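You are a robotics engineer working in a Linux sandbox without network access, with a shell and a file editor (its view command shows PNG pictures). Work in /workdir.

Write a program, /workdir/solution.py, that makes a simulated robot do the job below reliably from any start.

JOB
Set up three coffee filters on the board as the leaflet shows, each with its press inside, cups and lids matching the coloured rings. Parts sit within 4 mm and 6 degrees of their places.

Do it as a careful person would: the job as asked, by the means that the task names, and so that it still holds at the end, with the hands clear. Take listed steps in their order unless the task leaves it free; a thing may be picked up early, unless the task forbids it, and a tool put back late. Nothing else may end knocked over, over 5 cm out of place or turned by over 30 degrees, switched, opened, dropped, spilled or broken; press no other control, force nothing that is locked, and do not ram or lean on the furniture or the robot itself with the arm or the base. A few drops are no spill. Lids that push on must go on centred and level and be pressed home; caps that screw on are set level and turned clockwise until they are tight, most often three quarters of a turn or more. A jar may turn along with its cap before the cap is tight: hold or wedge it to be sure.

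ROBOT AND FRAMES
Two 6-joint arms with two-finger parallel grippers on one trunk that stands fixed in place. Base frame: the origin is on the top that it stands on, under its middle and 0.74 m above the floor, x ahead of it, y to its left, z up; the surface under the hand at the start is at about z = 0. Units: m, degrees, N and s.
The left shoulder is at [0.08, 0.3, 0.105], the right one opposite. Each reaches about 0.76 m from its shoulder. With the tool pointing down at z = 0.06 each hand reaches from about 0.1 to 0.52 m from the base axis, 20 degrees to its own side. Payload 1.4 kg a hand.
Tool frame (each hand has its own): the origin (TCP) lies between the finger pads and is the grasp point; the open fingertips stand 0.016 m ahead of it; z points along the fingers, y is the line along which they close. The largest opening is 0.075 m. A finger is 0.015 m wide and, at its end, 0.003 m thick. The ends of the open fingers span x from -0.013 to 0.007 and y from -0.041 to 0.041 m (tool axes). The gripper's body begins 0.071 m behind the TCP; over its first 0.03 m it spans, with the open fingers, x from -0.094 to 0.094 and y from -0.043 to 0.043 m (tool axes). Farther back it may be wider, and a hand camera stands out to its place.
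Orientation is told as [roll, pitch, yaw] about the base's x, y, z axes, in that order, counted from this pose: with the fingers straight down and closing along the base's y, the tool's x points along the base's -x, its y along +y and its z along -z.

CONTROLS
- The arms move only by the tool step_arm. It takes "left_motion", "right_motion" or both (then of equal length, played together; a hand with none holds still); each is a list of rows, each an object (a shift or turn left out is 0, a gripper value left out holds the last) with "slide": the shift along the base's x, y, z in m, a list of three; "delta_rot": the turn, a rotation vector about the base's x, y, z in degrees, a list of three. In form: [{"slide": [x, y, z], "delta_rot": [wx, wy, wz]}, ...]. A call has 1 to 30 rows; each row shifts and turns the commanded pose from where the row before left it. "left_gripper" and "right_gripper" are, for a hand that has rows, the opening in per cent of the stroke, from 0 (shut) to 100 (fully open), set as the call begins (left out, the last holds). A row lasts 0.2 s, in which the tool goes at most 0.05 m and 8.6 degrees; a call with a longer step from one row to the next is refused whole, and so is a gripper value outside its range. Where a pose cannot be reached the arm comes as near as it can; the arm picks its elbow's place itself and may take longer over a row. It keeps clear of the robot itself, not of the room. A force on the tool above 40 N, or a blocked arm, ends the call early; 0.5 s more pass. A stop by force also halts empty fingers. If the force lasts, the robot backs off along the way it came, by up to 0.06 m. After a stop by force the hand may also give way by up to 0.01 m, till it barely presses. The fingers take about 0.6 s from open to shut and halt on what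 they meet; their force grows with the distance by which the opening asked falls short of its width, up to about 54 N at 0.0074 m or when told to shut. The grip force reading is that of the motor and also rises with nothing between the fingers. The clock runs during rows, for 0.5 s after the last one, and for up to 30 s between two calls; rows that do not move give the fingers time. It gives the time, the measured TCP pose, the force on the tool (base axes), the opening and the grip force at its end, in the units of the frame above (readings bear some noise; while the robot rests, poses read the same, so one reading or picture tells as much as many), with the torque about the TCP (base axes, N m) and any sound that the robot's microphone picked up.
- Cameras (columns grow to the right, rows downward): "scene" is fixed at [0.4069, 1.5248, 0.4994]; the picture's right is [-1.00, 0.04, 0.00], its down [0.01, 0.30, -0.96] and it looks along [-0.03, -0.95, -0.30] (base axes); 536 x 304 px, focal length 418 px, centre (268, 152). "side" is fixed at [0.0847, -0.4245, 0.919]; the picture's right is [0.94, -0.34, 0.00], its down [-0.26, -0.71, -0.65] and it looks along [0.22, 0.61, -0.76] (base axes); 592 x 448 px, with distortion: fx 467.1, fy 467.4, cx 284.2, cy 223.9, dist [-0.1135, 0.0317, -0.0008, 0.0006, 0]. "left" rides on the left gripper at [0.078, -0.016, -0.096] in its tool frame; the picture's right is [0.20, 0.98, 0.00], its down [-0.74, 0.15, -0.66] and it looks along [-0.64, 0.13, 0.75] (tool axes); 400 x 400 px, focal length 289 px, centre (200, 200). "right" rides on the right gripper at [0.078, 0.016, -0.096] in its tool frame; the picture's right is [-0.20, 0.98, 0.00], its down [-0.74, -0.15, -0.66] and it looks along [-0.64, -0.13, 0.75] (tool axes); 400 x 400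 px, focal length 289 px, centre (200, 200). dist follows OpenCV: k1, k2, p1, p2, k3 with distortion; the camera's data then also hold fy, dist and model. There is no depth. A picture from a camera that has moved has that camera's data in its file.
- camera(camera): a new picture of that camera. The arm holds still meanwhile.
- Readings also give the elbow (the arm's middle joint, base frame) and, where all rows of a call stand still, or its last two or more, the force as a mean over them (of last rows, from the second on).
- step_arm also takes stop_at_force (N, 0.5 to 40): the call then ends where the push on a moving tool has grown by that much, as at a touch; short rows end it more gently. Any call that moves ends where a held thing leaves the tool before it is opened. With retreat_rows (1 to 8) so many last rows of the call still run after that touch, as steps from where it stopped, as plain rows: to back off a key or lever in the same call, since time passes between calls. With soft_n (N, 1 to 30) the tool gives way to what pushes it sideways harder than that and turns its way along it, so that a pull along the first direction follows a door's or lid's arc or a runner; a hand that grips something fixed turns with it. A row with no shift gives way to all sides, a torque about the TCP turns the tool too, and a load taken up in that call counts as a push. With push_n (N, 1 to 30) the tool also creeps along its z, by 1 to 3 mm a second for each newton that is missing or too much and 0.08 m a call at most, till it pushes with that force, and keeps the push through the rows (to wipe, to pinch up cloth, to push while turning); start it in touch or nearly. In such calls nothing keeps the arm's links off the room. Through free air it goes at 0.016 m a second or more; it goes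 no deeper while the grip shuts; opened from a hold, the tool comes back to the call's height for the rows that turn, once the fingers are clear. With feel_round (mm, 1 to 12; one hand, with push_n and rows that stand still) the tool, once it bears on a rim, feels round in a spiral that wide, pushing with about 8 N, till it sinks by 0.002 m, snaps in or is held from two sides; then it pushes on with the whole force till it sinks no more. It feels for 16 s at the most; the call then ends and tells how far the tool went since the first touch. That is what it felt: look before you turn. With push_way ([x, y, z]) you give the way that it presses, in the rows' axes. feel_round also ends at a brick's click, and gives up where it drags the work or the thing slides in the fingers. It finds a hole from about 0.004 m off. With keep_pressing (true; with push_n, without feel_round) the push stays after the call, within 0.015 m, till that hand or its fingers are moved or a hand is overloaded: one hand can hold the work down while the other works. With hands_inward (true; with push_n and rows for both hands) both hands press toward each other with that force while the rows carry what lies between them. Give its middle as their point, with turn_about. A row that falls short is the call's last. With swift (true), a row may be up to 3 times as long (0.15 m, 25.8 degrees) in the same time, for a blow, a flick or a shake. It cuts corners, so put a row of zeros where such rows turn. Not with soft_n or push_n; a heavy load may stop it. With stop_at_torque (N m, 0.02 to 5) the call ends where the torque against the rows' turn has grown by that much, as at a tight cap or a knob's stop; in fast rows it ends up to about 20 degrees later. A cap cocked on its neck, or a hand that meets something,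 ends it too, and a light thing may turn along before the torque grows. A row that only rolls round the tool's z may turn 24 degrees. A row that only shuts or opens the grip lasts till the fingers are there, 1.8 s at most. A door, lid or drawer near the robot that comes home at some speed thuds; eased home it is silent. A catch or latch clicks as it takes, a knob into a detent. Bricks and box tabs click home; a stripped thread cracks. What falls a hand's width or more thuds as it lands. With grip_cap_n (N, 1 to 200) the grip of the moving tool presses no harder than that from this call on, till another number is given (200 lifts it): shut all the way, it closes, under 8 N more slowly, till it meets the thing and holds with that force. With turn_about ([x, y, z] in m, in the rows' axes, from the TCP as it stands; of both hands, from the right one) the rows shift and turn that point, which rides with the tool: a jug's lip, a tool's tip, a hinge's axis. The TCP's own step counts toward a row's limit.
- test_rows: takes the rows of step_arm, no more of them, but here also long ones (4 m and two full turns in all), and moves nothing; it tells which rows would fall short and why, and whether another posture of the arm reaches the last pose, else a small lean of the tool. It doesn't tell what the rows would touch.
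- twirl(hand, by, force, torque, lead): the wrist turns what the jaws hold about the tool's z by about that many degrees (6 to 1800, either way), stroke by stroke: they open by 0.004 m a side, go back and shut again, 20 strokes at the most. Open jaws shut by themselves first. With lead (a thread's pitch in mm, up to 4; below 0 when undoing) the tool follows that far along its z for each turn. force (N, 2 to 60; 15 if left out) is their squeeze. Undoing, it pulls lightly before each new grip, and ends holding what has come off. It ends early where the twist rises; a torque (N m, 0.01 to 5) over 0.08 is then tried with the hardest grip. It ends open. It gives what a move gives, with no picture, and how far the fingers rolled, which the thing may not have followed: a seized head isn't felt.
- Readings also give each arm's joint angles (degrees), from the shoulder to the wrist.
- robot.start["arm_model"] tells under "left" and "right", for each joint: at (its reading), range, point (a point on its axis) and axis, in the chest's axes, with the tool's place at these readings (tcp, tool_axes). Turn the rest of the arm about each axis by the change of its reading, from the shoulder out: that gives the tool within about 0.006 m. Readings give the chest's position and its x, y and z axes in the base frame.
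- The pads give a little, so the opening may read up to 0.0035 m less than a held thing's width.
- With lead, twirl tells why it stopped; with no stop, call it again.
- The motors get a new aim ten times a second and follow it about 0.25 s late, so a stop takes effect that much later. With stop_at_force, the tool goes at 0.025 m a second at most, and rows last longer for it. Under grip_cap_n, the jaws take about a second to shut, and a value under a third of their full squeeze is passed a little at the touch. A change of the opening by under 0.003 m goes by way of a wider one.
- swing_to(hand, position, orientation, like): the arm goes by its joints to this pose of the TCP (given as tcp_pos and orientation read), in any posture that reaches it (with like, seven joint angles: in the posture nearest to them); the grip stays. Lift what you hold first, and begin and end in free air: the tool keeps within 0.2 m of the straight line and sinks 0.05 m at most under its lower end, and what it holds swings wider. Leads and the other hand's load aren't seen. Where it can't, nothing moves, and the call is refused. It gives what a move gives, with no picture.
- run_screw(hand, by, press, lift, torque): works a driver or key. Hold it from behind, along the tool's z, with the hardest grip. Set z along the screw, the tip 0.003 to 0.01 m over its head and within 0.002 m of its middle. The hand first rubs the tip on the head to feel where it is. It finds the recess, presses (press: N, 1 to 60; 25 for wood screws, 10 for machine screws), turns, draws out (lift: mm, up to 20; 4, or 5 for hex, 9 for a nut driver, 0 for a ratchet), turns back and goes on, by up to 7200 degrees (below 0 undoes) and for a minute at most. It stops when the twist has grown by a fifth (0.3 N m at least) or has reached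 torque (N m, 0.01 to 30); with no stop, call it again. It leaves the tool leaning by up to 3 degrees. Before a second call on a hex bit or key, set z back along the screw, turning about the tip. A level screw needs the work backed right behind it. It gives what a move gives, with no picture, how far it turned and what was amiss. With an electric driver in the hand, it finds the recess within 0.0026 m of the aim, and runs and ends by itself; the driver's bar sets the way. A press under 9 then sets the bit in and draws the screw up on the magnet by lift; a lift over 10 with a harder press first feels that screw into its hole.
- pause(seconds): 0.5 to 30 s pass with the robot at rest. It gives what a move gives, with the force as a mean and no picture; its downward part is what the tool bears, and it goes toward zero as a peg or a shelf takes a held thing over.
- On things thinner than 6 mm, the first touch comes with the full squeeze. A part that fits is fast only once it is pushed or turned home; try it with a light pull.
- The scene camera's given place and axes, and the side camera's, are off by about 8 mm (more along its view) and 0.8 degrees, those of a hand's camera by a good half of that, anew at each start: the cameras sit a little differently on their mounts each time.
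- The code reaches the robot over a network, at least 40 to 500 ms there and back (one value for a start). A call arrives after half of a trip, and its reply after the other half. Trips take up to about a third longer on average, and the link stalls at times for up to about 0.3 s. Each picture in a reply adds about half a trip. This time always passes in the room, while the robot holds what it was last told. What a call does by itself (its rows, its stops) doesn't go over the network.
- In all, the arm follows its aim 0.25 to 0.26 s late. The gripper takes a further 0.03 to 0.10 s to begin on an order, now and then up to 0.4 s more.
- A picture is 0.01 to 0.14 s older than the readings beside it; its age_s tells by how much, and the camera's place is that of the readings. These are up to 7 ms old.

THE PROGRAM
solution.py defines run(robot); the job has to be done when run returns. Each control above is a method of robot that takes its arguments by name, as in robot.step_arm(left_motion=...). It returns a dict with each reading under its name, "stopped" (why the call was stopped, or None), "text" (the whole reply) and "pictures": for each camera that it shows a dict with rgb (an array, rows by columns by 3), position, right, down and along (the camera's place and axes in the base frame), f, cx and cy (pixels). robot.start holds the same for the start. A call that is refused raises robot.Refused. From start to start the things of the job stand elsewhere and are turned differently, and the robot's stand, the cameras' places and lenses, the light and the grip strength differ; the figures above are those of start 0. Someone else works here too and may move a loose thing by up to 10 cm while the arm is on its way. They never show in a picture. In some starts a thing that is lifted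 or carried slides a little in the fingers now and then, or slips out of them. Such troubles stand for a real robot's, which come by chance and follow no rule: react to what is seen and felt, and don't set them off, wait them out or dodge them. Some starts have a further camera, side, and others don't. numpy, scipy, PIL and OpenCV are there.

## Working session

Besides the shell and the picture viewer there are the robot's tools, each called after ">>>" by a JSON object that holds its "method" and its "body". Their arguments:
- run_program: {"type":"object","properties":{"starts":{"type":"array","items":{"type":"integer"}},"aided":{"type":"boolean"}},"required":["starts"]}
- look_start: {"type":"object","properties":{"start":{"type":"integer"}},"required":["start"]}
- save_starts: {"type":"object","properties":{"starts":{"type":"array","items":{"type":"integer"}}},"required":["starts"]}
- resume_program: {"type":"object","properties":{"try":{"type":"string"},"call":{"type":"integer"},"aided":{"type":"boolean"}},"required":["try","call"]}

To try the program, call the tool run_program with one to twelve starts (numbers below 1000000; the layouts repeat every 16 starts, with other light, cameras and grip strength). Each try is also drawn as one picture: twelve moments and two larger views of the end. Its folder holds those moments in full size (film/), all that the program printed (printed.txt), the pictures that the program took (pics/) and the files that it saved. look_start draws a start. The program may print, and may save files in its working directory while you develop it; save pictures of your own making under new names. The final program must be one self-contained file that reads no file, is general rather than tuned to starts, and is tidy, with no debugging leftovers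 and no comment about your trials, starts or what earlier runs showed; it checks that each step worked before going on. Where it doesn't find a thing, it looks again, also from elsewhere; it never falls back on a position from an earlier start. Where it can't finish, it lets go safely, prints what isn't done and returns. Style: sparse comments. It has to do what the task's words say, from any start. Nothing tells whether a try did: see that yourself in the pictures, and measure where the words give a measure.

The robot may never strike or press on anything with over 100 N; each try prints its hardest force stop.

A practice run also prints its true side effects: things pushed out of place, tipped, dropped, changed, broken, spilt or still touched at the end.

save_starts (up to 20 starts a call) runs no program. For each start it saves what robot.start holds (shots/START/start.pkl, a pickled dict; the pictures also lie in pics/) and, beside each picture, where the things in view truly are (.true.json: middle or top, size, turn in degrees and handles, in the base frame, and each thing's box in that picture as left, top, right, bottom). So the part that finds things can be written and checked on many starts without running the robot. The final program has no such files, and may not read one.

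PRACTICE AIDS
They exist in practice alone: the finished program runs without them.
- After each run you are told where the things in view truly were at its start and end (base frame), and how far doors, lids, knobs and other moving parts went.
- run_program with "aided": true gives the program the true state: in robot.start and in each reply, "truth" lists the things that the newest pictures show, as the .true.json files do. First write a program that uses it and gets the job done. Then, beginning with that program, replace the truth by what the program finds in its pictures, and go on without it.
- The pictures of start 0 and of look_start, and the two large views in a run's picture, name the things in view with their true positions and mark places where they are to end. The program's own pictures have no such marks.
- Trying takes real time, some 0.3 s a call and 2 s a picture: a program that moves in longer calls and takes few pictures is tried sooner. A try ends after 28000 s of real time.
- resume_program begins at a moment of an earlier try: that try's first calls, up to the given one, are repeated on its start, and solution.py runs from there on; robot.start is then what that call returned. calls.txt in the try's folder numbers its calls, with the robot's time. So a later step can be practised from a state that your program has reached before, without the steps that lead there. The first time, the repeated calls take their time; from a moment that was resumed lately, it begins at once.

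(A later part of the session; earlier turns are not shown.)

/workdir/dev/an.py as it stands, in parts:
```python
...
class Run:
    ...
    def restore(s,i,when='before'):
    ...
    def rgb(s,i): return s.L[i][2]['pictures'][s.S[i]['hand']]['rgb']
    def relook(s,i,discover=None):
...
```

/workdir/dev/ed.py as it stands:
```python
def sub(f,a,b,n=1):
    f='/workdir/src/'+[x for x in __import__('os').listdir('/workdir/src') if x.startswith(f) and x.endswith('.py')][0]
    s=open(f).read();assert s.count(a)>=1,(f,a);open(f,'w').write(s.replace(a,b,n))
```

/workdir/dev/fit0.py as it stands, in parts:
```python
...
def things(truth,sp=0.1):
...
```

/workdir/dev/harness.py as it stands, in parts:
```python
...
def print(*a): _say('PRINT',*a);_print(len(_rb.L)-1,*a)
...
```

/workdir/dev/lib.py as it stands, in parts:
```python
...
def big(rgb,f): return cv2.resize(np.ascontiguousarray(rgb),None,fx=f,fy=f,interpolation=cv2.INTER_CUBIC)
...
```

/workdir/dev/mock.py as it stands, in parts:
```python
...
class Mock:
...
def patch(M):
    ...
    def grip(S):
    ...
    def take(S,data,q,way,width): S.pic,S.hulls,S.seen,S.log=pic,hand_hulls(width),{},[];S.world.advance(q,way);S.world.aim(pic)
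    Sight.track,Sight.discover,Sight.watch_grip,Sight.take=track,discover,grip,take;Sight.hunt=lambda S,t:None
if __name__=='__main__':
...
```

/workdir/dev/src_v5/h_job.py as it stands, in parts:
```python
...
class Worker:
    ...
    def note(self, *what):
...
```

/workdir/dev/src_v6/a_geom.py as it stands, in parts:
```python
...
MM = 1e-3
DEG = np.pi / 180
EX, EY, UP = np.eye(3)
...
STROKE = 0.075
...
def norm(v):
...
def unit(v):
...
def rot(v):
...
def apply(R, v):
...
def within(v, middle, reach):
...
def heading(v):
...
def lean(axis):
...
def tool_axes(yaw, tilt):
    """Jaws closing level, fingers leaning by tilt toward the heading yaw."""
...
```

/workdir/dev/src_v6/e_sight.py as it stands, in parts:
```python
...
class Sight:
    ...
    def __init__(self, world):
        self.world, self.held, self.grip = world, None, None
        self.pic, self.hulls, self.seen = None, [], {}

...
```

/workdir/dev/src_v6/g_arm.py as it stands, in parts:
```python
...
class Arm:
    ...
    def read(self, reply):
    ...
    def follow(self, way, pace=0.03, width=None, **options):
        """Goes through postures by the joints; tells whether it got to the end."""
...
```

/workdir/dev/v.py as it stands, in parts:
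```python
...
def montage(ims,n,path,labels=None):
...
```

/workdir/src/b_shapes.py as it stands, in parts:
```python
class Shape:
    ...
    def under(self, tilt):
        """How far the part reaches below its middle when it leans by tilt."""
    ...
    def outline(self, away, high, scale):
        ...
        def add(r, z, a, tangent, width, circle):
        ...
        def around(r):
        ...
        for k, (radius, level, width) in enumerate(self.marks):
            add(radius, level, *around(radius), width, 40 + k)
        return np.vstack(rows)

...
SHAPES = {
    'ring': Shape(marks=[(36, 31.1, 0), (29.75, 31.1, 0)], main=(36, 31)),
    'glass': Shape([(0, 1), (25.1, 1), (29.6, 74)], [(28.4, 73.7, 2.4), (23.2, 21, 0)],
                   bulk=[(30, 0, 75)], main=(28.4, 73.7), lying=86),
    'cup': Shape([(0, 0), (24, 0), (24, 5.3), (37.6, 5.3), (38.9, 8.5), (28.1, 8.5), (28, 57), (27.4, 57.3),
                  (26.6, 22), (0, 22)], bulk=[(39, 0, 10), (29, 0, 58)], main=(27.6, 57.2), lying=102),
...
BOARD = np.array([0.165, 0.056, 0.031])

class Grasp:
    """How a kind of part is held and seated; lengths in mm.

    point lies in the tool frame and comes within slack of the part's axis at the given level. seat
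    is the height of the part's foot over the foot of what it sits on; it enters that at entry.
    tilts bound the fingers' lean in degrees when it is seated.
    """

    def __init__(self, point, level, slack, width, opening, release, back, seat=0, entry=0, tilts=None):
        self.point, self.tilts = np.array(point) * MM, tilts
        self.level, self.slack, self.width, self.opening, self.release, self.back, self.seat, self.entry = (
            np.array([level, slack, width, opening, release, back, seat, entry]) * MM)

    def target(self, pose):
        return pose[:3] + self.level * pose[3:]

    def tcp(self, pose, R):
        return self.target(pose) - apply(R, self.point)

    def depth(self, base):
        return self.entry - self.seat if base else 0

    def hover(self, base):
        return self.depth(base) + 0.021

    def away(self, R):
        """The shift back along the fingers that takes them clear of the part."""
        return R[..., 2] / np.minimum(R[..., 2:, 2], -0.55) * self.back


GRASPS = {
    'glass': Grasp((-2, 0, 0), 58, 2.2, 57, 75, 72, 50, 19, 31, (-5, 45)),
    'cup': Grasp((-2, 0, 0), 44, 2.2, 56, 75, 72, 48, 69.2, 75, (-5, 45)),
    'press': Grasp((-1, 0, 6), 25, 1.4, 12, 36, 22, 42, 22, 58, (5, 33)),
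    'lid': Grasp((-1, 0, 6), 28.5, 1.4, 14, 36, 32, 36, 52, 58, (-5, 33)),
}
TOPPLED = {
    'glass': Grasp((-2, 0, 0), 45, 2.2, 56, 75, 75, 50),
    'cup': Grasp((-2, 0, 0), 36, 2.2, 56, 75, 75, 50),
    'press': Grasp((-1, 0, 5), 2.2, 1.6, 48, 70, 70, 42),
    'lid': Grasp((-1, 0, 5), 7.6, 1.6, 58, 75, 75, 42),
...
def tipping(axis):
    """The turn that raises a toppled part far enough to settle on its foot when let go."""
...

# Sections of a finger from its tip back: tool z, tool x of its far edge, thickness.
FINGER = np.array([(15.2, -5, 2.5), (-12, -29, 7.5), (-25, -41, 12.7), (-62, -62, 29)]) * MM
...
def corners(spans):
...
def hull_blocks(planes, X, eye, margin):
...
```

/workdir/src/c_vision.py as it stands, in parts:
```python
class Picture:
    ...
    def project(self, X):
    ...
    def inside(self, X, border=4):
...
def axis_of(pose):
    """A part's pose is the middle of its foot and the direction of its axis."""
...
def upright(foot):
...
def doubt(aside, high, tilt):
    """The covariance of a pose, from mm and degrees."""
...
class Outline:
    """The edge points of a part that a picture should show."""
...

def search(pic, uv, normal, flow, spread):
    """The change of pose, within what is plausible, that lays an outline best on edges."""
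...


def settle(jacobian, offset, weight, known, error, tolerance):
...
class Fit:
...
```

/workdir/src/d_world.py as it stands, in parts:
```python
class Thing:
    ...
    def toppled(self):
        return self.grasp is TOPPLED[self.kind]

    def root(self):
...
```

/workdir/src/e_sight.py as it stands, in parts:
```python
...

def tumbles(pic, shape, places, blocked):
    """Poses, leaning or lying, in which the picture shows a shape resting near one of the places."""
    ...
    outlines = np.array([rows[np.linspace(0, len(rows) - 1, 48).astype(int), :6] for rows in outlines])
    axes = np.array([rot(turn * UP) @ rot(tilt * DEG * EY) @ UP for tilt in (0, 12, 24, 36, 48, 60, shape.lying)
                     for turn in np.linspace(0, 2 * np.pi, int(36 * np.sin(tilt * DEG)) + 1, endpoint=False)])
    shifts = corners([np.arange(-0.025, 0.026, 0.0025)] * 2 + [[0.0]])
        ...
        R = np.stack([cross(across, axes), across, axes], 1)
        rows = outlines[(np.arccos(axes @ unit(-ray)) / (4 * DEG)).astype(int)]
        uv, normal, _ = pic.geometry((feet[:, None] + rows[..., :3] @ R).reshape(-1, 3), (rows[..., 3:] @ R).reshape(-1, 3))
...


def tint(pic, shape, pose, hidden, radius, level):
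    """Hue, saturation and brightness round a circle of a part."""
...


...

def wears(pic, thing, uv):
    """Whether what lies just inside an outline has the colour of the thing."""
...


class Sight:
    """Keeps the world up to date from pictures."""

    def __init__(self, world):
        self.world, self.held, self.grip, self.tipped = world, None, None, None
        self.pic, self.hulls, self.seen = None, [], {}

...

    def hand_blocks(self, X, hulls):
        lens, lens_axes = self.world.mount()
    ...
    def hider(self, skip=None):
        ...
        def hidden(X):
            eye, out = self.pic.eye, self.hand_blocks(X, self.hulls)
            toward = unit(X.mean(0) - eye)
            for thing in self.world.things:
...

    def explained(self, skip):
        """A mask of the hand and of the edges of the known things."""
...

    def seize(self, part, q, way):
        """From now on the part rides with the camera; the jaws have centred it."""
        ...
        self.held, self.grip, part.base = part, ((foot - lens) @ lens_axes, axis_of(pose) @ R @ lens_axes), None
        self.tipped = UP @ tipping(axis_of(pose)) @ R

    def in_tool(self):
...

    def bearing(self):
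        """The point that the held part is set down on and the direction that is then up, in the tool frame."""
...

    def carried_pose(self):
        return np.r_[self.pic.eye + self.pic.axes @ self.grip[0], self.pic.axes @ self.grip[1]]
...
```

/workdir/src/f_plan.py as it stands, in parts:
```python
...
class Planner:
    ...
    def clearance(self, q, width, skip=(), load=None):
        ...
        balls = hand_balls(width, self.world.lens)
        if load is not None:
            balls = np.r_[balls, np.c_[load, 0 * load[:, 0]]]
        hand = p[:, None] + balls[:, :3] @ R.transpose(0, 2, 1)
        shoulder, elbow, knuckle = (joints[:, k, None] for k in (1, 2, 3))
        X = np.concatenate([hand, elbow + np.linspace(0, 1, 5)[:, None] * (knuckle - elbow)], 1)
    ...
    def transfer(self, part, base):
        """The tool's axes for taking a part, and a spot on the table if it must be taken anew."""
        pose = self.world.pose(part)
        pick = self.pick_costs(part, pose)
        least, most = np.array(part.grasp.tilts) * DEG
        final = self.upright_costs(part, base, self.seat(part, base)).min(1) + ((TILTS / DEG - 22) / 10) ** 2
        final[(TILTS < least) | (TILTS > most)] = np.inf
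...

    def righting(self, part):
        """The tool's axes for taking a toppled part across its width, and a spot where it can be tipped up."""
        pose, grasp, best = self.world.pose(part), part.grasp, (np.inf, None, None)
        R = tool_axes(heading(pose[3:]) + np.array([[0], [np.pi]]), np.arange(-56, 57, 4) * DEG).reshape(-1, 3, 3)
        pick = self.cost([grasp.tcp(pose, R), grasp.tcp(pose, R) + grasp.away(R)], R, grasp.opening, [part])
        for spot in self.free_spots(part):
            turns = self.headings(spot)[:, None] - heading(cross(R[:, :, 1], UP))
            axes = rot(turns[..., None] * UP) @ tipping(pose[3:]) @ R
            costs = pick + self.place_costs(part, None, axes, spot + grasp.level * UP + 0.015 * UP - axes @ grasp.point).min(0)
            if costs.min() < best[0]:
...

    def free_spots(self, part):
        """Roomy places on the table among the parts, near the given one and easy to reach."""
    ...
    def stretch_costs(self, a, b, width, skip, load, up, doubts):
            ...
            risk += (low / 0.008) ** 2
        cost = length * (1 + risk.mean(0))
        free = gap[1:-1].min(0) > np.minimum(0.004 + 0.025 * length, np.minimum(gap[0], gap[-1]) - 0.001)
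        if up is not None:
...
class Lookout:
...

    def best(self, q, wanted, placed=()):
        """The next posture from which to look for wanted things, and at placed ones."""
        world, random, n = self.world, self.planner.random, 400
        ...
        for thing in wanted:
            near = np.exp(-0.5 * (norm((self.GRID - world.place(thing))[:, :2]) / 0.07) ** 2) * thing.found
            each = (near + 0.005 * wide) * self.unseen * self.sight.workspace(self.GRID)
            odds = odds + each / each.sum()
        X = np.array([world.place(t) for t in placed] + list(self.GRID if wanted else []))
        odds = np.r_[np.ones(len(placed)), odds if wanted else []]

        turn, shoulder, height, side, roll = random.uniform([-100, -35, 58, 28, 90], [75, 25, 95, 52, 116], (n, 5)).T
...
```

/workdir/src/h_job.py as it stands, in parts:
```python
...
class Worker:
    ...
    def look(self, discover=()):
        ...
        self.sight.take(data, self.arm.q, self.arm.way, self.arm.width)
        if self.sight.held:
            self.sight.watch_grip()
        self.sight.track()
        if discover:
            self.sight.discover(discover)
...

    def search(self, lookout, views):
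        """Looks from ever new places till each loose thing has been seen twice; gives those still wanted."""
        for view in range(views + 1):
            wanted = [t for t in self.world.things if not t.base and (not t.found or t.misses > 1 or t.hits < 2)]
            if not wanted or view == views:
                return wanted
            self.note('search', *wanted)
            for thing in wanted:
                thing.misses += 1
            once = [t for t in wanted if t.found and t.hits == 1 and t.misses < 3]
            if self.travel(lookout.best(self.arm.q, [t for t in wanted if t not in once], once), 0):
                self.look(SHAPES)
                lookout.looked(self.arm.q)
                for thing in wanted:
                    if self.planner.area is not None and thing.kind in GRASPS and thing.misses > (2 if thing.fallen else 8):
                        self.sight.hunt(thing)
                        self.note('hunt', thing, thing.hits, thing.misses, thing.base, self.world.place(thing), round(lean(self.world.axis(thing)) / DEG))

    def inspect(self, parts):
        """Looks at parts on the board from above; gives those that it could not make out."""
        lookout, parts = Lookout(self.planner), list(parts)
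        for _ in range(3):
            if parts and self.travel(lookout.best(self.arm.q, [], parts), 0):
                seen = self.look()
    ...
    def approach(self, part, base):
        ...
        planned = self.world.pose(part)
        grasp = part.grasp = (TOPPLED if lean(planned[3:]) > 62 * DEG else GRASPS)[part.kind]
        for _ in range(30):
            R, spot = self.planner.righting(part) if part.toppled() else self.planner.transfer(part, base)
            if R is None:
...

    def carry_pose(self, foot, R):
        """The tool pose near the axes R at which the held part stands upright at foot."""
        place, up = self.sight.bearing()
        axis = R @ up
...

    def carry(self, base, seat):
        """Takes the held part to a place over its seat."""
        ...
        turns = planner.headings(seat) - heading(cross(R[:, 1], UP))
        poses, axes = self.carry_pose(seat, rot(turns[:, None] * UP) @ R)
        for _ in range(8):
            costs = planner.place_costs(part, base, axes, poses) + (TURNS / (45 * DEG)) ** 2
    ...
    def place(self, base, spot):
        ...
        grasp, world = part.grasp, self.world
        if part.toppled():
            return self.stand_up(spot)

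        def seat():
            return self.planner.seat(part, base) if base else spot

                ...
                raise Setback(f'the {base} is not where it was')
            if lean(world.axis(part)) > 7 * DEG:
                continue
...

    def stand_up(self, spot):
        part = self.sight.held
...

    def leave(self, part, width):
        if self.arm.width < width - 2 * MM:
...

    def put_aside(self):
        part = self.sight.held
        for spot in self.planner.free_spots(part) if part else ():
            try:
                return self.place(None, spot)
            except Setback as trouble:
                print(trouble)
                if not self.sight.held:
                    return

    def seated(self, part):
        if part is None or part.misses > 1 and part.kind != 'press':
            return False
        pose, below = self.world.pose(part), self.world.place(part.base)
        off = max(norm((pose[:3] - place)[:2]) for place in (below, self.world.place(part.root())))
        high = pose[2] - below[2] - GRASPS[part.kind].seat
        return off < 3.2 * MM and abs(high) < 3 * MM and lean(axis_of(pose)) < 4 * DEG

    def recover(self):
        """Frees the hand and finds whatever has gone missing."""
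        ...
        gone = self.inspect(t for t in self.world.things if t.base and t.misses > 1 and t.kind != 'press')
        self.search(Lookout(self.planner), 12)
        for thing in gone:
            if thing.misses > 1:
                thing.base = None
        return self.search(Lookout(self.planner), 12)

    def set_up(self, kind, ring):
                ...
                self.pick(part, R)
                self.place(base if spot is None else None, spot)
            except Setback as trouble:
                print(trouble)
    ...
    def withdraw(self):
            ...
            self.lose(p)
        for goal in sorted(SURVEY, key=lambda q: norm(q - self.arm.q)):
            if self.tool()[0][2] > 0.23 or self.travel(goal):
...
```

View /workdir/view/a.png

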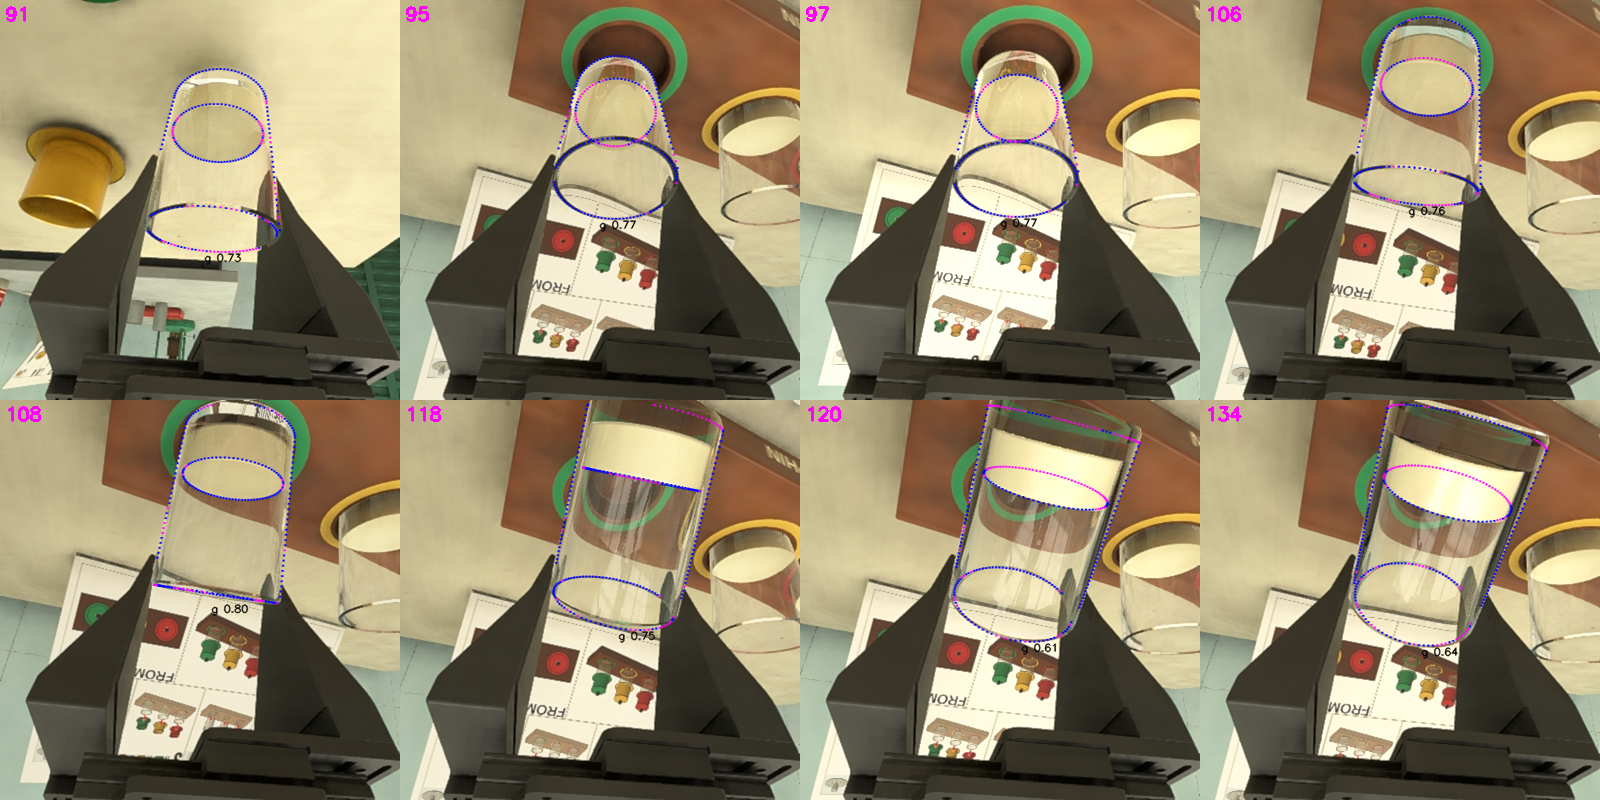

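```bash
cd /workdir && cat > /tmp/e.py <<'E'
exec(open('/workdir/dev/ed.py').read())
def cut(f,a,b,new):
    f='/workdir/src/'+f+'.py';s=open(f).read();i=s.index(a);j=s.index(b,i) if b else len(s);open(f,'w').write(s[:i]+new+s[j:])
# shapes
sub('b',"""            add(radius, level, *around(radius), width, 40 + k)
""","""            a, t = around(radius)
            shown = (np.cos(a) > 0) | (high > level or width > 0)
            add(radius, level, a[shown], t[shown], width, 40 + k)
""")
cut('b_shapes','class Grasp:','# Sections of a finger','''class Grasp:
    """How a kind of part is held and seated; lengths in mm.

    point lies in the tool frame and comes within slack of the part's axis at the given level.
    tilts bound the fingers' lean in degrees. seat is the height of the part's foot over the foot
    of what it sits on; it enters that at entry, and is first held a gap above.
    """

    def __init__(self, point, level, slack, width, opening, release, back, tilts, seat=0, entry=0, gap=21):
        self.point, self.tilts = np.array(point) * MM, np.array(tilts) * DEG
        self.level, self.slack, self.width, self.opening, self.release, self.back, self.seat, self.entry, self.gap = (
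            np.array([level, slack, width, opening, release, back, seat, entry, gap]) * MM)

    def target(self, pose):
        return pose[:3] + self.level * pose[3:]

    def tcp(self, pose, R):
        return self.target(pose) - apply(R, self.point)

    def depth(self, base):
        return self.entry - self.seat if base else 0

    def hover(self, base):
        return self.depth(base) + self.gap

    def away(self, R):
        """The shift back along the fingers that takes them clear of the part."""
        return R[..., 2] / np.minimum(R[..., 2:, 2], -0.55) * self.back


GRASPS = {
    'glass': Grasp((-2, 0, 0), 58, 2.2, 57, 75, 72, 50, (-5, 45), 19, 31, 34),
    'cup': Grasp((-2, 0, 0), 44, 2.2, 56, 75, 72, 48, (-5, 45), 69.2, 75, 32),
    'press': Grasp((-1, 0, 6), 25, 1.4, 12, 36, 22, 42, (5, 33), 22, 58),
    'lid': Grasp((-1, 0, 6), 28.5, 1.4, 14, 36, 32, 36, (-5, 33), 52, 58),
}
TOPPLED = {
    'glass': Grasp((-2, 0, 0), 45, 2.2, 56, 75, 75, 50, (-52, 52)),
    'cup': Grasp((-2, 0, 0), 36, 2.2, 56, 75, 75, 50, (-52, 52)),
    'press': Grasp((-1, 0, 5), 2.2, 1.6, 48, 70, 70, 42, (-44, 44)),
    'lid': Grasp((-1, 0, 5), 7.6, 1.6, 58, 75, 75, 42, (-44, 44)),
}
UPTURNED_CUP = Grasp((0, 0, 12.5), 1.5, 1.2, 47, 70, 70, 36, (-8, 8))
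BASES = {'glass': 'ring', 'cup': 'glass', 'press': 'cup', 'lid': 'cup'}


def grasp_for(kind, axis):
    if kind == 'cup' and lean(axis) > 160 * DEG:
        return UPTURNED_CUP
    return (TOPPLED if lean(axis) > 62 * DEG else GRASPS)[kind]


''')
sub('d',"return self.grasp is TOPPLED[self.kind]","return self.grasp is not GRASPS[self.kind]")
# sight
sub('e',"for tilt in (0, 12, 24, 36, 48, 60, shape.lying)\n                     for turn in np.linspace(0, 2 * np.pi, int(36 * np.sin(tilt * DEG)) + 1, endpoint=False)])",
 "for tilt in (*range(0, 75, 12), shape.lying, 179)\n                     for turn in np.linspace(0, 2 * np.pi, int(36 * np.sin(tilt * DEG)) + 1, endpoint=False)])")
sub('e',"rows = outlines[(np.arccos(axes @ unit(-ray)) / (4 * DEG)).astype(int)]","rows = outlines[(np.arccos(-0.999 * axes @ unit(ray)) / (4 * DEG)).astype(int)]")
cut('e_sight','    def hand_blocks(','            toward = unit','''    def hand_blocks(self, pic, X, hulls):
        lens, lens_axes = self.world.mount()
        local = (X - pic.eye) @ pic.axes @ lens_axes.T + lens
        return np.any([hull_blocks(planes, local, lens, 1.0 * MM) for planes in hulls], 0)

    def hand_mask(self, hulls):
        pic = self.pic
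        uv = np.stack(np.meshgrid(*(np.arange(2, n, 4) for n in pic.size)), -1)
        rays = np.dstack([(uv - pic.centre) / pic.f, np.ones(uv.shape[:2])]).reshape(-1, 3)
        return self.hand_blocks(pic, pic.eye + rays @ pic.axes.T, hulls).reshape(uv.shape[:2]).repeat(4, 0).repeat(4, 1)

    def hider(self, skip=None):
        """A test for points that the hand, the board or another thing hides in the present picture."""
        pic, hulls = self.pic, self.hulls

        def hidden(X):
            eye, out = pic.eye, self.hand_blocks(pic, X, hulls)
''')
cut('e_sight','    def explained(','    def seize(','')
sub('e',"        self.tipped = UP @ tipping(axis_of(pose)) @ R\n","")
sub('e',"self.world, self.held, self.grip, self.tipped = world, None, None, None","self.world, self.held, self.grip = world, None, None")
cut('e_sight','    def bearing(','    def carried_pose(','''    def bearing(self, most):
        """Where the held part meets its seat and what is then up, in the frame of a tool that leans by most at the most."""
        (foot, axis), shape = self.in_tool(), self.held.shape
        tilt = np.arctan2(-axis[0], -axis[2])
        excess = tilt - within(tilt, 0, most)
        if not excess:
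            return foot, axis
        up = rot(-excess * EY) @ axis
        return foot + axis * shape.height / 2 - up * shape.under(abs(excess)), up

''')
s=open('src/e_sight.py').read()
i,j=s.index('def tumbles('),s.index('def tint(');tumbles=s[i:j];s=s[:i]+s[j:]
i,j=s.index('def wears('),s.index('class Sight:');wears=s[i:j];s=s[:i]+s[j:]
open('src/e_sight.py','w').write(s)
open('src/e_t_hunt.py','w').write('\n\n'+tumbles+wears+'''class Hunt:
    """The search for a lost part that may have dropped into a seat, or lean or lie on anything."""

    def __init__(self, sight, thing):
        self.sight, self.world, self.thing = sight, sight.world, thing
        self.views, self.lead = [], None
        self.bases = [t for t in self.world.of_kind(BASES[thing.kind])
                      if t.root().kind == 'ring' and not self.world.stacked(t.root(), thing.kind)]

    def explained(self):
        """A mask of the hand and of the edges of the known things."""
        sight = self.sight
        mask = np.uint8(sight.hand_mask(sight.hulls))
        for thing in self.world.things:
            if thing.found and thing is not self.thing:
                for uv in Outline(sight.pic, thing.shape, self.world.pose(thing), sight.hider(thing)).uv.round():
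                    cv2.circle(mask, uv.astype(int).tolist(), 2, 1, -1)
        return mask > 0

    def landings(self):
        """Places in view on the table, the board and the stacks, round where the part was lost."""
        world, (middle, axes), lost = self.world, self.sight.board(), self.world.place(self.thing)
        table = lost * [1, 1, 0] + corners([np.arange(-0.35, 0.36, 0.05)] * 2 + [[0.0]])
        board = table[(abs((table - middle) @ axes) < BOARD + 0.02).all(1)] + BOARD[2] * UP
        places = np.vstack([table, board, *(world.place(t) + t.shape.height * UP for t in world.things if t.base)])
        near = norm((places - lost)[:, :2]) < 0.1 + 0.01 * self.thing.misses
        return places[near & self.sight.pic.inside(places, 10) & self.sight.workspace(places)]

    def judge(self, pose, spread):
        """How well all views agree on the part near a pose, how many show it, and the pose refined."""
        thing, qualities = self.thing, []
        for pic, hidden in self.views[::-1]:
            fit = Fit(pic, thing.shape, pose, spread + doubt(1.2, 1, 1), hidden)
            if fit.share > 0.55:
                qualities.append(fit.quality if fit.support > 20 and wears(pic, thing, fit.uv) else 0)
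                if max(qualities) < 0.45 or len(qualities) == 5:
                    break
                if qualities[-1] > 0.45:
                    H, S = fit.rows, spread
                    gain = S @ H.T @ np.linalg.inv(H @ (S + doubt(1, 1, 0.5)) @ H.T + np.eye(len(H)))
                    pose, spread = pose + gain @ (fit.values + H @ (fit.pose - pose)), S - gain @ H @ S
        pose = np.r_[pose[:3], axis_of(pose)]
        if not qualities or any(t.found and t is not thing and t.kind == thing.kind
                                and norm(self.world.place(t) - pose[:3]) < 0.035 for t in self.world.things):
            return 0, 0, pose
        return np.mean(qualities), len(qualities), pose

    def look(self):
        """Tries poses from the newest picture, and takes one over once three views have shown it."""
        world, thing, pic = self.world, self.thing, self.sight.pic
        self.views.append((pic, self.sight.hider(thing)))
        places = self.landings()
        guesses = [(upright(world.place(t) + GRASPS[thing.kind].seat * UP), doubt(2, 1.5, 2)) for t in self.bases]
        if self.lead is not None:
            guesses.append((self.lead, doubt(4, 4, 4)))
        if len(places):
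            guesses += [(pose, vague(pose[:3], pic.eye, 0.02, 4)) for pose in tumbles(pic, thing.shape, places, self.explained())]
        self.log = [self.judge(*guess) for guess in guesses]
        quality, count, pose = max((self.judge(*guess) for guess in guesses), key=lambda j: j[0] + 0.02 * j[1], default=(0, 0, None))
        self.lead = pose if quality > SURE[thing.kind] - 0.1 else None
        if self.lead is not None and count >= 3:
            world.put(thing, pose, doubt(2, 2, 2))
            thing.hits, thing.fallen = 2, True
            thing.base = next((t for t in self.bases if norm((world.place(t) - pose[:3])[:2]) < 0.012
                               and thing.colour in (None, t.root().colour)), None)
''')
sub('e_t',"        quality, count, pose = max((self.judge(*guess) for guess in guesses), key","        quality, count, pose = max(self.log, key")
# planner
cut('f_plan','    def righting(','    def free_spots(','''    def righting(self, part):
        """The tool's axes for taking a toppled part across its width, leaning toward its top."""
        pose, grasp = self.world.pose(part), part.grasp
        R = tool_axes(heading(pose[3:]) + np.array([[0], [np.pi]]), np.linspace(*grasp.tilts, 27)).reshape(-1, 3, 3)
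        p = grasp.tcp(pose, R)
        costs = self.cost([p, p + grasp.away(R)], R, grasp.opening, [part]) + np.arccos(-R[:, :, 2] @ pose[3:]) / (3 * DEG)
        return R[np.argmin(costs)] if np.isfinite(costs.min()) else None

''')
sub('f',"""        pose = self.world.pose(part)
        pick = self.pick_costs(part, pose)
        least, most = np.array(part.grasp.tilts) * DEG
""","""        if part.toppled():
            return self.righting(part), None
        pose, (least, most) = self.world.pose(part), part.grasp.tilts
        pick = self.pick_costs(part, pose)
""")
sub('f',"""        cost = length * (1 + risk.mean(0))
""","""        if load is not None:
            risk += 5 * np.interp(box_distance(p * [1, 1, 0], *self.sight.board(), BOARD), [0.02, 0.05], [1, 0])
        cost = length * (1 + risk.mean(0))
""")
sub('f','''    def best(self, q, wanted, placed=()):
        """The next posture from which to look for wanted things, and at placed ones."""''','''    def best(self, q, wanted, places):
        """The next posture from which to look for wanted things, and at places."""''')
sub('f',"[:, :2]) / 0.07) ** 2) * thing.found","[:, :2]) / (0.06 + 0.004 * thing.misses)) ** 2) * thing.found")
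sub('f',"""        X = np.array([world.place(t) for t in placed] + list(self.GRID if wanted else []))
        odds = np.r_[np.ones(len(placed)), odds if wanted else []]
""","""        X = np.array(places + list(self.GRID if wanted else []))
        odds = np.r_[np.ones(len(places)), odds if wanted else []]
""")
# worker
cut('h_job','    def search(','    def inspect(','''    def search(self, lookout, views):
        """Looks from ever new places till each loose thing has been seen twice; gives those still wanted."""
        world, hunts = self.world, {}
        for view in range(views + 1):
            wanted = [t for t in world.things if not t.base and (not t.found or t.misses > 1 or t.hits < 2)]
            if not wanted or view == views:
                return wanted
            self.note('search', *wanted)
            for thing in wanted:
                thing.misses += 1
            leads = {t: world.place(t) for t in wanted if t.found and t.hits == 1 and t.misses < 3}
            leads.update({t: hunts[t].lead[:3] for t in wanted if t in hunts and hunts[t].lead is not None})
            if self.travel(lookout.best(self.arm.q, [t for t in wanted if t not in leads], list(leads.values())), 0):
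                self.look(SHAPES)
                lookout.looked(self.arm.q)
                for thing in wanted if self.planner.area is not None else ():
                    if thing.kind in GRASPS and thing.misses > (2 if thing.fallen else 8):
                        hunts.setdefault(thing, Hunt(self.sight, thing)).look()
                        self.note('hunt', thing, thing.hits, thing.misses, thing.base, [(round(q, 2), n, (p[:3] * 1000).round().tolist(), round(lean(p[3:]) / DEG)) for q, n, p in sorted(hunts[thing].log, key=lambda j: -j[0])[:1]])

''')
sub('h',"lookout.best(self.arm.q, [], parts)","lookout.best(self.arm.q, [], [self.world.place(t) for t in parts])")
sub('h',"(TOPPLED if lean(planned[3:]) > 62 * DEG else GRASPS)[part.kind]","grasp_for(part.kind, planned[3:])")
sub('h',"self.planner.righting(part) if part.toppled() else self.planner.transfer(part, base)","self.planner.transfer(part, base)")
sub('h',"def carry_pose(self, foot, R):","def carry_pose(self, foot, R, most=np.pi):")
sub('h',"self.sight.bearing()","self.sight.bearing(most)")
sub('h',"def carry(self, base, seat):","def carry(self, base, seat, most=np.pi):")
sub('h',"rot(turns[:, None] * UP) @ R)\n","rot(turns[:, None] * UP) @ R, most)\n")
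sub('h',"""        if part.toppled():
            return self.stand_up(spot)
""","")
sub('h',"            if lean(world.axis(part)) > 7 * DEG:","            if part not in self.sight.seen or lean(world.axis(part)) > 7 * DEG:")
cut('h_job','    def stand_up(','    def leave(','''    def tip_up(self, spot):
        """Sets the held part down as nearly upright as the hand can turn it, and lets it settle."""
        part, most = self.sight.held, 42 * DEG
        self.carry(None, spot, most)
        self.look()
        self.slide(*self.carry_pose(spot + 1 * MM * UP, self.tool()[1], most), 0.005)
        self.arm.grip(STROKE)
        self.lose(spot)
        self.leave(part, STROKE)

''')
cut('h_job','    def put_aside(','    def seated(','''    def put_aside(self):
        """Sets a held part down on a free spot, or failing that by feel where it is."""
        part = self.sight.held
        spots = self.planner.free_spots(part) if part else []
        for spot, exact in [(s, True) for s in spots[:3] if not part.toppled()] + [(s, False) for s in spots]:
            try:
                if self.sight.held:
                    self.place(None, spot) if exact else self.tip_up(spot)
            except Setback as trouble:
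                print(trouble)
        if self.sight.held:
            p, R = self.tool()
            drop = (p + R @ self.sight.in_tool()[0])[2] * UP
            self.arm.follow([self.posture(p - share * drop, R) for share in np.linspace(0.2, 1, 5)], 0.005, stop_at_force=12)
            self.arm.grip(STROKE)
            self.lose(p)
            self.leave(part, STROKE)

''')
cut('h_job','        if self.sight.held:\n            p, R = self.tool()\n            drop = (p + R @ self.sight.in_tool()[0])[2]\n','        for goal in sorted(SURVEY','')
sub('h',"                self.place(base if spot is None else None, spot)\n","                if not part.toppled():\n                    self.place(base if spot is None else None, spot)\n")
sub('h',"""        self.search(Lookout(self.planner), 12)
        for thing in gone:
            if thing.misses > 1:
                thing.base = None
        return self.search(Lookout(self.planner), 12)
""","""        if gone:
            self.search(Lookout(self.planner), 12)
        for thing in gone:
            if thing.misses > 1:
                thing.base, thing.fallen = None, True
        return self.search(Lookout(self.planner), 30)
""")
E
python /tmp/e.py && ls src && sed -i 's/Sight.hunt=lambda S,t:None/Hunt.look=lambda S:setattr(S,"log",[])/' dev/mock.py && cat > dev/h3.py <<'E'
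exec(open('/workdir/dev/an.py').read())
import re
for spec in sys.argv[1:]:
    name,who,a,b=spec.split(':');r=Run(name);I=[i for i in sorted(r.S) if int(a)<i<int(b) and r.S[i]['caller'][1]=='search']
    W,S,n=r.restore(I[0]);th=max([t for t in W.things if str(t)==who],key=lambda t:t.misses+9*t.fallen);H=Hunt(S,th);print('==',spec)
    for i in I:
        n=r.S[i];S.take(r.L[i][2]['pictures'][n['hand']],n['q'],n['way'],n['width']);th.misses+=1;S.track();S.discover(SHAPES);t0=time.time()
        if not th.misses: print('  discovered',i,W.place(th)*1000);break
        H.look();top=sorted(H.log,key=lambda j:-j[0]-0.02*j[1]);o=[]
        for q,c,p in top:
            if all(norm(p[:3]-x[2][:3])>0.012 for x in o): o.append((q,c,p))
        print(' ',i,'%.0fs'%(time.time()-t0),['%.2f n%d %s l%.0f'%(q,c,((p[:3]+p[3:]*th.shape.height/2)*1000).round().astype(int).tolist(),lean(p[3:])/DEG) for q,c,p in o[:3]],flush=True)
        if not th.misses: print('  taken',th.base);break
E
export OMP_NUM_THREADS=1 OPENBLAS_NUM_THREADS=1; timeout 550 python dev/h3.py 022_start0:glass:64:68 022_start10:gold\ cup:179:215 022_start2:red\ cup:118:165 022_start5:red\ cup:142:150 > /tmp/h0.txt 2>&1 & timeout 550 python dev/h3.py 022_start4:glass:88:130 022_start6:green\ cup:204:245 022_start1:glass:140:180 > /tmp/h1.txt 2>&1; wait; cat /tmp/h0.txt /tmp/h1.txt | cut -c1-170
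```

```text
a_geom.py
b_shapes.py
c_vision.py
d_world.py
e_sight.py
e_t_hunt.py
f_plan.py
g_arm.py
h_job.py
== 022_start0:glass:64:68
  67 7s ['1.00 n1 [312, 137, 54] l8', '1.00 n1 [314, 134, 42] l11', '0.79 n1 [364, 211, 58] l55']
== 022_start10:gold cup:179:215
  182 6s ['1.00 n1 [388, -139, 25] l178', '0.71 n1 [340, -254, 54] l3', '0.69 n1 [393, -129, 24] l14']
  185 9s ['0.97 n2 [389, -136, 20] l178', '0.73 n1 [340, -254, 57] l2', '0.69 n2 [390, -133, 34] l14']
  188 9s ['0.99 n3 [388, -138, 23] l179', '0.66 n3 [392, -134, 36] l16', '0.66 n3 [398, -130, 21] l17']
  taken None
== 022_start2:red cup:118:165
  121 7s ['0.00 n1 [453, 288, 116] l0', '0.00 n1 [379, 213, 117] l0', '0.00 n1 [371, 216, 64] l12']
  124 9s ['0.75 n1 [456, 289, 47] l2', '0.40 n2 [448, 288, 113] l8', '0.00 n1 [379, 213, 117] l0']
  127 8s ['0.39 n1 [454, 288, 117] l0', '0.00 n1 [379, 213, 117] l0', '0.00 n1 [304, 137, 117] l0']
  130 9s ['0.30 n2 [469, 292, 35] l45', '0.00 n1 [454, 288, 117] l0', '0.00 n1 [379, 213, 117] l0']
  133 9s ['0.43 n3 [346, 143, 43] l103', '0.24 n5 [449, 289, 117] l5', '0.00 n1 [379, 213, 117] l0']
  136 8s ['0.34 n5 [447, 286, 115] l9', '0.42 n1 [434, 268, 126] l102', '0.12 n5 [467, 289, 56] l24']
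  139 7s ['0.76 n1 [455, 289, 50] l4', '0.37 n5 [448, 286, 115] l8', '0.00 n1 [379, 213, 117] l0']
  142 9s ['0.71 n1 [457, 287, 51] l4', '0.00 n1 [454, 288, 116] l0', '0.00 n1 [379, 213, 117] l0']
  145 11s ['0.41 n1 [402, 225, 127] l102', '0.19 n5 [462, 283, 116] l105', '0.00 n1 [454, 288, 117] l0']
  148 6s ['0.43 n1 [409, 290, 43] l72', '0.42 n1 [409, 316, 74] l72', '0.37 n1 [356, 242, 43] l72']
  151 10s ['0.13 n5 [462, 293, 58] l16', '0.00 n1 [454, 288, 117] l0', '0.00 n1 [379, 213, 117] l0']
  154 8s ['0.36 n1 [454, 288, 117] l0', '0.27 n5 [444, 295, 84] l5', '0.13 n5 [456, 294, 71] l15']
  157 9s ['0.10 n5 [456, 275, 129] l104', '0.00 n1 [454, 288, 117] l0', '0.00 n1 [379, 213, 117] l0']
  160 11s ['0.90 n5 [343, 3, 32] l102', '0.53 n4 [455, 287, 49] l5', '0.25 n5 [447, 290, 113] l11']
  taken None
== 022_start5:red cup:142:150
  145 5s ['0.97 n1 [578, -319, 36] l28', '0.00 n1 [506, -255, 116] l0', '0.00 n1 [476, -411, 33] l12']
  148 5s ['0.96 n2 [577, -319, 37] l29', '0.55 n1 [437, -182, 110] l10', '0.45 n1 [493, -197, 34] l102']
== 022_start4:glass:88:130
  91 7s ['0.81 n1 [468, 286, 79] l176', '0.74 n1 [334, 332, 37] l9', '0.67 n1 [324, 340, 19] l178']
  94 8s ['0.91 n1 [466, 287, 75] l175', '0.77 n2 [328, 336, 12] l171', '0.58 n2 [335, 331, 38] l17']
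  97 12s ['0.85 n3 [467, 286, 73] l176', '0.69 n3 [330, 336, 13] l173', '0.71 n2 [391, 215, 72] l172']
  taken None
== 022_start6:green cup:204:245
  207 5s ['0.97 n1 [524, -412, 19] l179', '0.67 n1 [523, -414, 42] l12', '0.00 n1 [495, -257, 116] l0']
  210 8s ['0.90 n2 [524, -412, 21] l179', '0.58 n2 [524, -411, 42] l12', '0.00 n1 [495, -257, 116] l0']
  213 9s ['0.92 n3 [523, -411, 23] l178', '0.63 n3 [519, -402, 52] l24', '0.55 n3 [529, -413, 24] l10']
  taken None
== 022_start1:glass:140:180
  171 8s ['0.92 n1 [263, 205, 12] l175', '0.86 n1 [308, 67, 62] l175', '0.57 n1 [374, 144, 56] l2']
  174 10s ['0.83 n1 [263, 205, 8] l175', '0.61 n2 [451, 214, 93] l34', '0.60 n2 [370, 146, 66] l22']
  177 9s ['0.72 n2 [307, 266, -33] l13', '0.70 n2 [260, 203, -2] l164', '0.60 n3 [375, 147, 53] l9']
```

```bash
cd /workdir && mv src/e_t_hunt.py src/f_q_hunt.py && cat > /tmp/e.py <<'E'
exec(open('/workdir/dev/ed.py').read())
sub('f_q',"""    def __init__(self, sight, thing):
        self.sight, self.world, self.thing = sight, sight.world, thing
""","""    def __init__(self, planner, thing):
        self.planner, self.sight, self.world, self.thing = planner, planner.sight, planner.world, thing
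""")
sub('f_q',"""        if not qualities or any(t.found and t is not thing and t.kind == thing.kind
                                and norm(self.world.place(t) - pose[:3]) < 0.035 for t in self.world.things):
            return 0, 0, pose
        return np.mean(qualities), len(qualities), pose
""","""        return np.mean(qualities) if qualities and self.possible(pose) else 0, len(qualities), pose
""")
sub('f_q','''    def judge(self''','''    def possible(self, pose):
        """Whether the part would be neither in the table nor in anything else."""
        shape = self.thing.shape
        core = pose[:3] + np.outer([0.25, 0.5, 0.75], shape.height * pose[3:])
        gap = self.planner.distance(core, [self.thing, *self.bases] if self.thing.kind == 'press' else [self.thing])
        return gap.min() > -4 * MM and core[1, 2] - shape.under(lean(pose[3:]))[0] > -12 * MM

    def judge(self''')
sub('h',"Hunt(self.sight, thing)","Hunt(self.planner, thing)")
E
sed -i "s/x.startswith(f) and x.endswith('.py')\]\[0\]/x.startswith(f) and x.endswith('.py')][0]/; s/in __import__('os').listdir('\/workdir\/src')/in sorted(__import__('os').listdir('\/workdir\/src'))/" dev/ed.py; python /tmp/e.py; sed -i 's/H=Hunt(S,th)/H=Hunt(Planner(W,S),th)/' dev/h3.py
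export OMP_NUM_THREADS=1 OPENBLAS_NUM_THREADS=1; timeout 550 python dev/h3.py 022_start0:glass:64:68 022_start1:glass:140:230 022_start5:press:269:290 022_start7:press:263:340 > /tmp/h0.txt 2>&1 & timeout 550 python dev/h3.py 022_start4:glass:88:165 022_start3:glass:170:230 > /tmp/h1.txt 2>&1; wait; cat /tmp/h0.txt /tmp/h1.txt | cut -c1-130 | sed "s/, '0.00[^']*'//g"
```

```text
== 022_start0:glass:64:68
  67 4s ['1.00 n1 [312, 137, 54] l8', '0.79 n1 [364, 211, 58] l55', '0.66 n1 [381, 207, 60] l12']
== 022_start1:glass:140:230
  171 6s ['0.66 n1 [307, 81, 138] l25', '0.57 n1 [374, 144, 56] l2']
  174 7s ['0.60 n2 [370, 146, 66] l22', '0.57 n2 [372, 146, 55] l8', '0.54 n2 [301, 85, 129] l35']
  177 7s ['0.60 n3 [375, 147, 53] l9', '0.49 n2 [319, 269, 43] l10']
  taken gold ring
== 022_start5:press:269:290
  272 4s ['0.59 n1 [429, -93, 54] l67']
  275 4s ['0.00 n1 [357, -105, 124] l0']
  278 5s ['0.00 n1 [357, -105, 124] l0']
  281 4s ['0.61 n3 [287, -78, 40] l77']
  284 6s ['0.23 n3 [326, -35, 25] l78']
  287 7s ['0.32 n2 [477, -127, 33] l78']
== 022_start7:press:263:340
  266 5s ['0.00 n1 [464, 286, 123] l0']
  269 5s ['0.34 n2 [349, 247, 35] l72']
  272 8s ['0.44 n3 [342, 240, 33] l70']
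  275 5s ['0.15 n4 [377, 278, 52] l75']
  278 6s ['0.00 n1 [464, 286, 124] l0']
  281 6s ['0.38 n5 [350, 250, 38] l70']
  284 6s ['0.29 n5 [421, 317, 39] l78', '0.14 n5 [436, 334, 49] l77']
  287 18s ['0.00 n1 [464, 286, 124] l0']
  290 24s ['0.39 n4 [281, 171, 35] l80']
  293 11s ['0.27 n5 [346, 247, 39] l70', '0.13 n5 [499, 339, 56] l69']
  296 6s ['0.41 n5 [349, 252, 44] l69', '0.40 n5 [343, 254, 57] l69']
  299 11s ['0.00 n1 [464, 286, 124] l0']
  302 10s ['0.18 n4 [470, 196, 30] l72', '0.14 n5 [465, 202, 51] l72']
  305 12s ['0.26 n3 [272, 164, 28] l71']
  308 12s ['0.00 n1 [464, 286, 124] l0']
  311 11s ['0.00 n5 [247, 287, -1] l177']
  314 11s ['0.00 n1 [464, 286, 124] l0']
  317 9s ['0.12 n5 [375, 325, 42] l120']
  320 14s ['0.00 n1 [464, 286, 124] l0']
  323 12s ['0.00 n1 [464, 286, 124] l0']
  326 12s ['0.00 n1 [464, 286, 124] l0']
  329 9s ['0.45 n5 [284, 179, 40] l74', '0.41 n5 [347, 244, 38] l73', '0.26 n5 [341, 253, 64] l70']
  332 13s ['0.00 n5 [92, 244, 15] l62']
  discovered 335 [186.8 493.6   0. ]
== 022_start4:glass:88:165
  91 5s ['0.74 n1 [334, 332, 37] l9', '0.65 n1 [458, 286, 147] l18', '0.54 n1 [464, 285, 108] l13']
  94 7s ['0.60 n2 [335, 332, 38] l17', '0.57 n2 [453, 286, 132] l29', '0.50 n2 [383, 401, 35] l22']
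  97 6s ['0.00 n3 [329, 334, 37] l1']
  100 7s ['0.00 n4 [384, 412, 22] l177']
  103 10s ['0.00 n4 [389, 212, 59] l23']
  107 9s ['0.00 n5 [391, 218, 54] l32']
  110 9s ['0.00 n5 [462, 291, 52] l34']
  113 10s ['0.00 n5 [466, 287, 70] l178']
  116 11s ['0.57 n5 [470, 288, 126] l176', '0.43 n5 [458, 294, 146] l19']
  119 7s ['0.00 n1 [321, 137, 56] l0']
  122 10s ['0.17 n5 [369, 199, 133] l43']
  126 12s ['0.30 n1 [660, 408, 28] l86']
  129 24s ['0.49 n5 [454, 279, 122] l32', '0.44 n5 [461, 280, 108] l32']
  132 25s ['0.00 n5 [302, 257, 21] l175']
  135 16s ['0.00 n1 [321, 137, 56] l0']
  139 19s ['0.00 n5 [394, 208, 87] l21']
  142 14s ['0.48 n5 [383, 199, 142] l25', '0.47 n5 [380, 201, 131] l23', '0.44 n5 [448, 265, 132] l41']
  145 19s ['0.00 n1 [321, 136, 56] l0']
  148 14s ['0.38 n5 [378, 413, 37] l9', '0.26 n5 [387, 222, 105] l44']
  151 11s ['0.00 n1 [321, 136, 56] l0']
  154 16s ['0.44 n5 [337, 341, 36] l19']
  158 12s ['0.53 n1 [68, 379, 25] l89', '0.46 n1 [82, 388, 51] l8', '0.39 n1 [217, 535, 28] l86']
  161 14s ['0.00 n5 [372, 424, 21] l36']
  164 12s ['0.44 n1 [373, 424, 43] l48', '0.32 n5 [385, 410, 43] l8']
Traceback (most recent call last):
  File "/workdir/dev/h3.py", line 5, in <module>
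    W,S,n=r.restore(I[0]);th=max([t for t in W.things if str(t)==who],key=lambda t:t.misses+9*t.fallen);H=Hunt(Planner(W,S),th);pr
                    ~^^^
IndexError: list index out of range
```

```bash
cd /workdir && cat > dev/h4.py <<'E'
exec(open('/workdir/dev/an.py').read())
ims=[];lab=[]
for name,c,I in (('022_start4',[0.371,0.373,0.027],(91,94,97,107,110,148,154,161)),('022_start1',[0.356,0.155,0.059],(171,174,177,180,186,192,195,198))):
    r=Run(name)
    for i in I:
        if i not in r.S: continue
        W,S=r.relook(i,[]);u,v=S.pic.project(np.array(c)+[0.003,0,0])[0].round().astype(int)
        if not S.pic.inside(np.array(c)): continue
        im=np.pad(big(r.rgb(i),2),((130,130),(130,130),(0,0)));ims.append(im[2*v:2*v+260,2*u:2*u+260]);lab.append(i)
montage(ims,6,'view/a.png',lab)
E
python dev/h4.py
```

```text
(no output)
```

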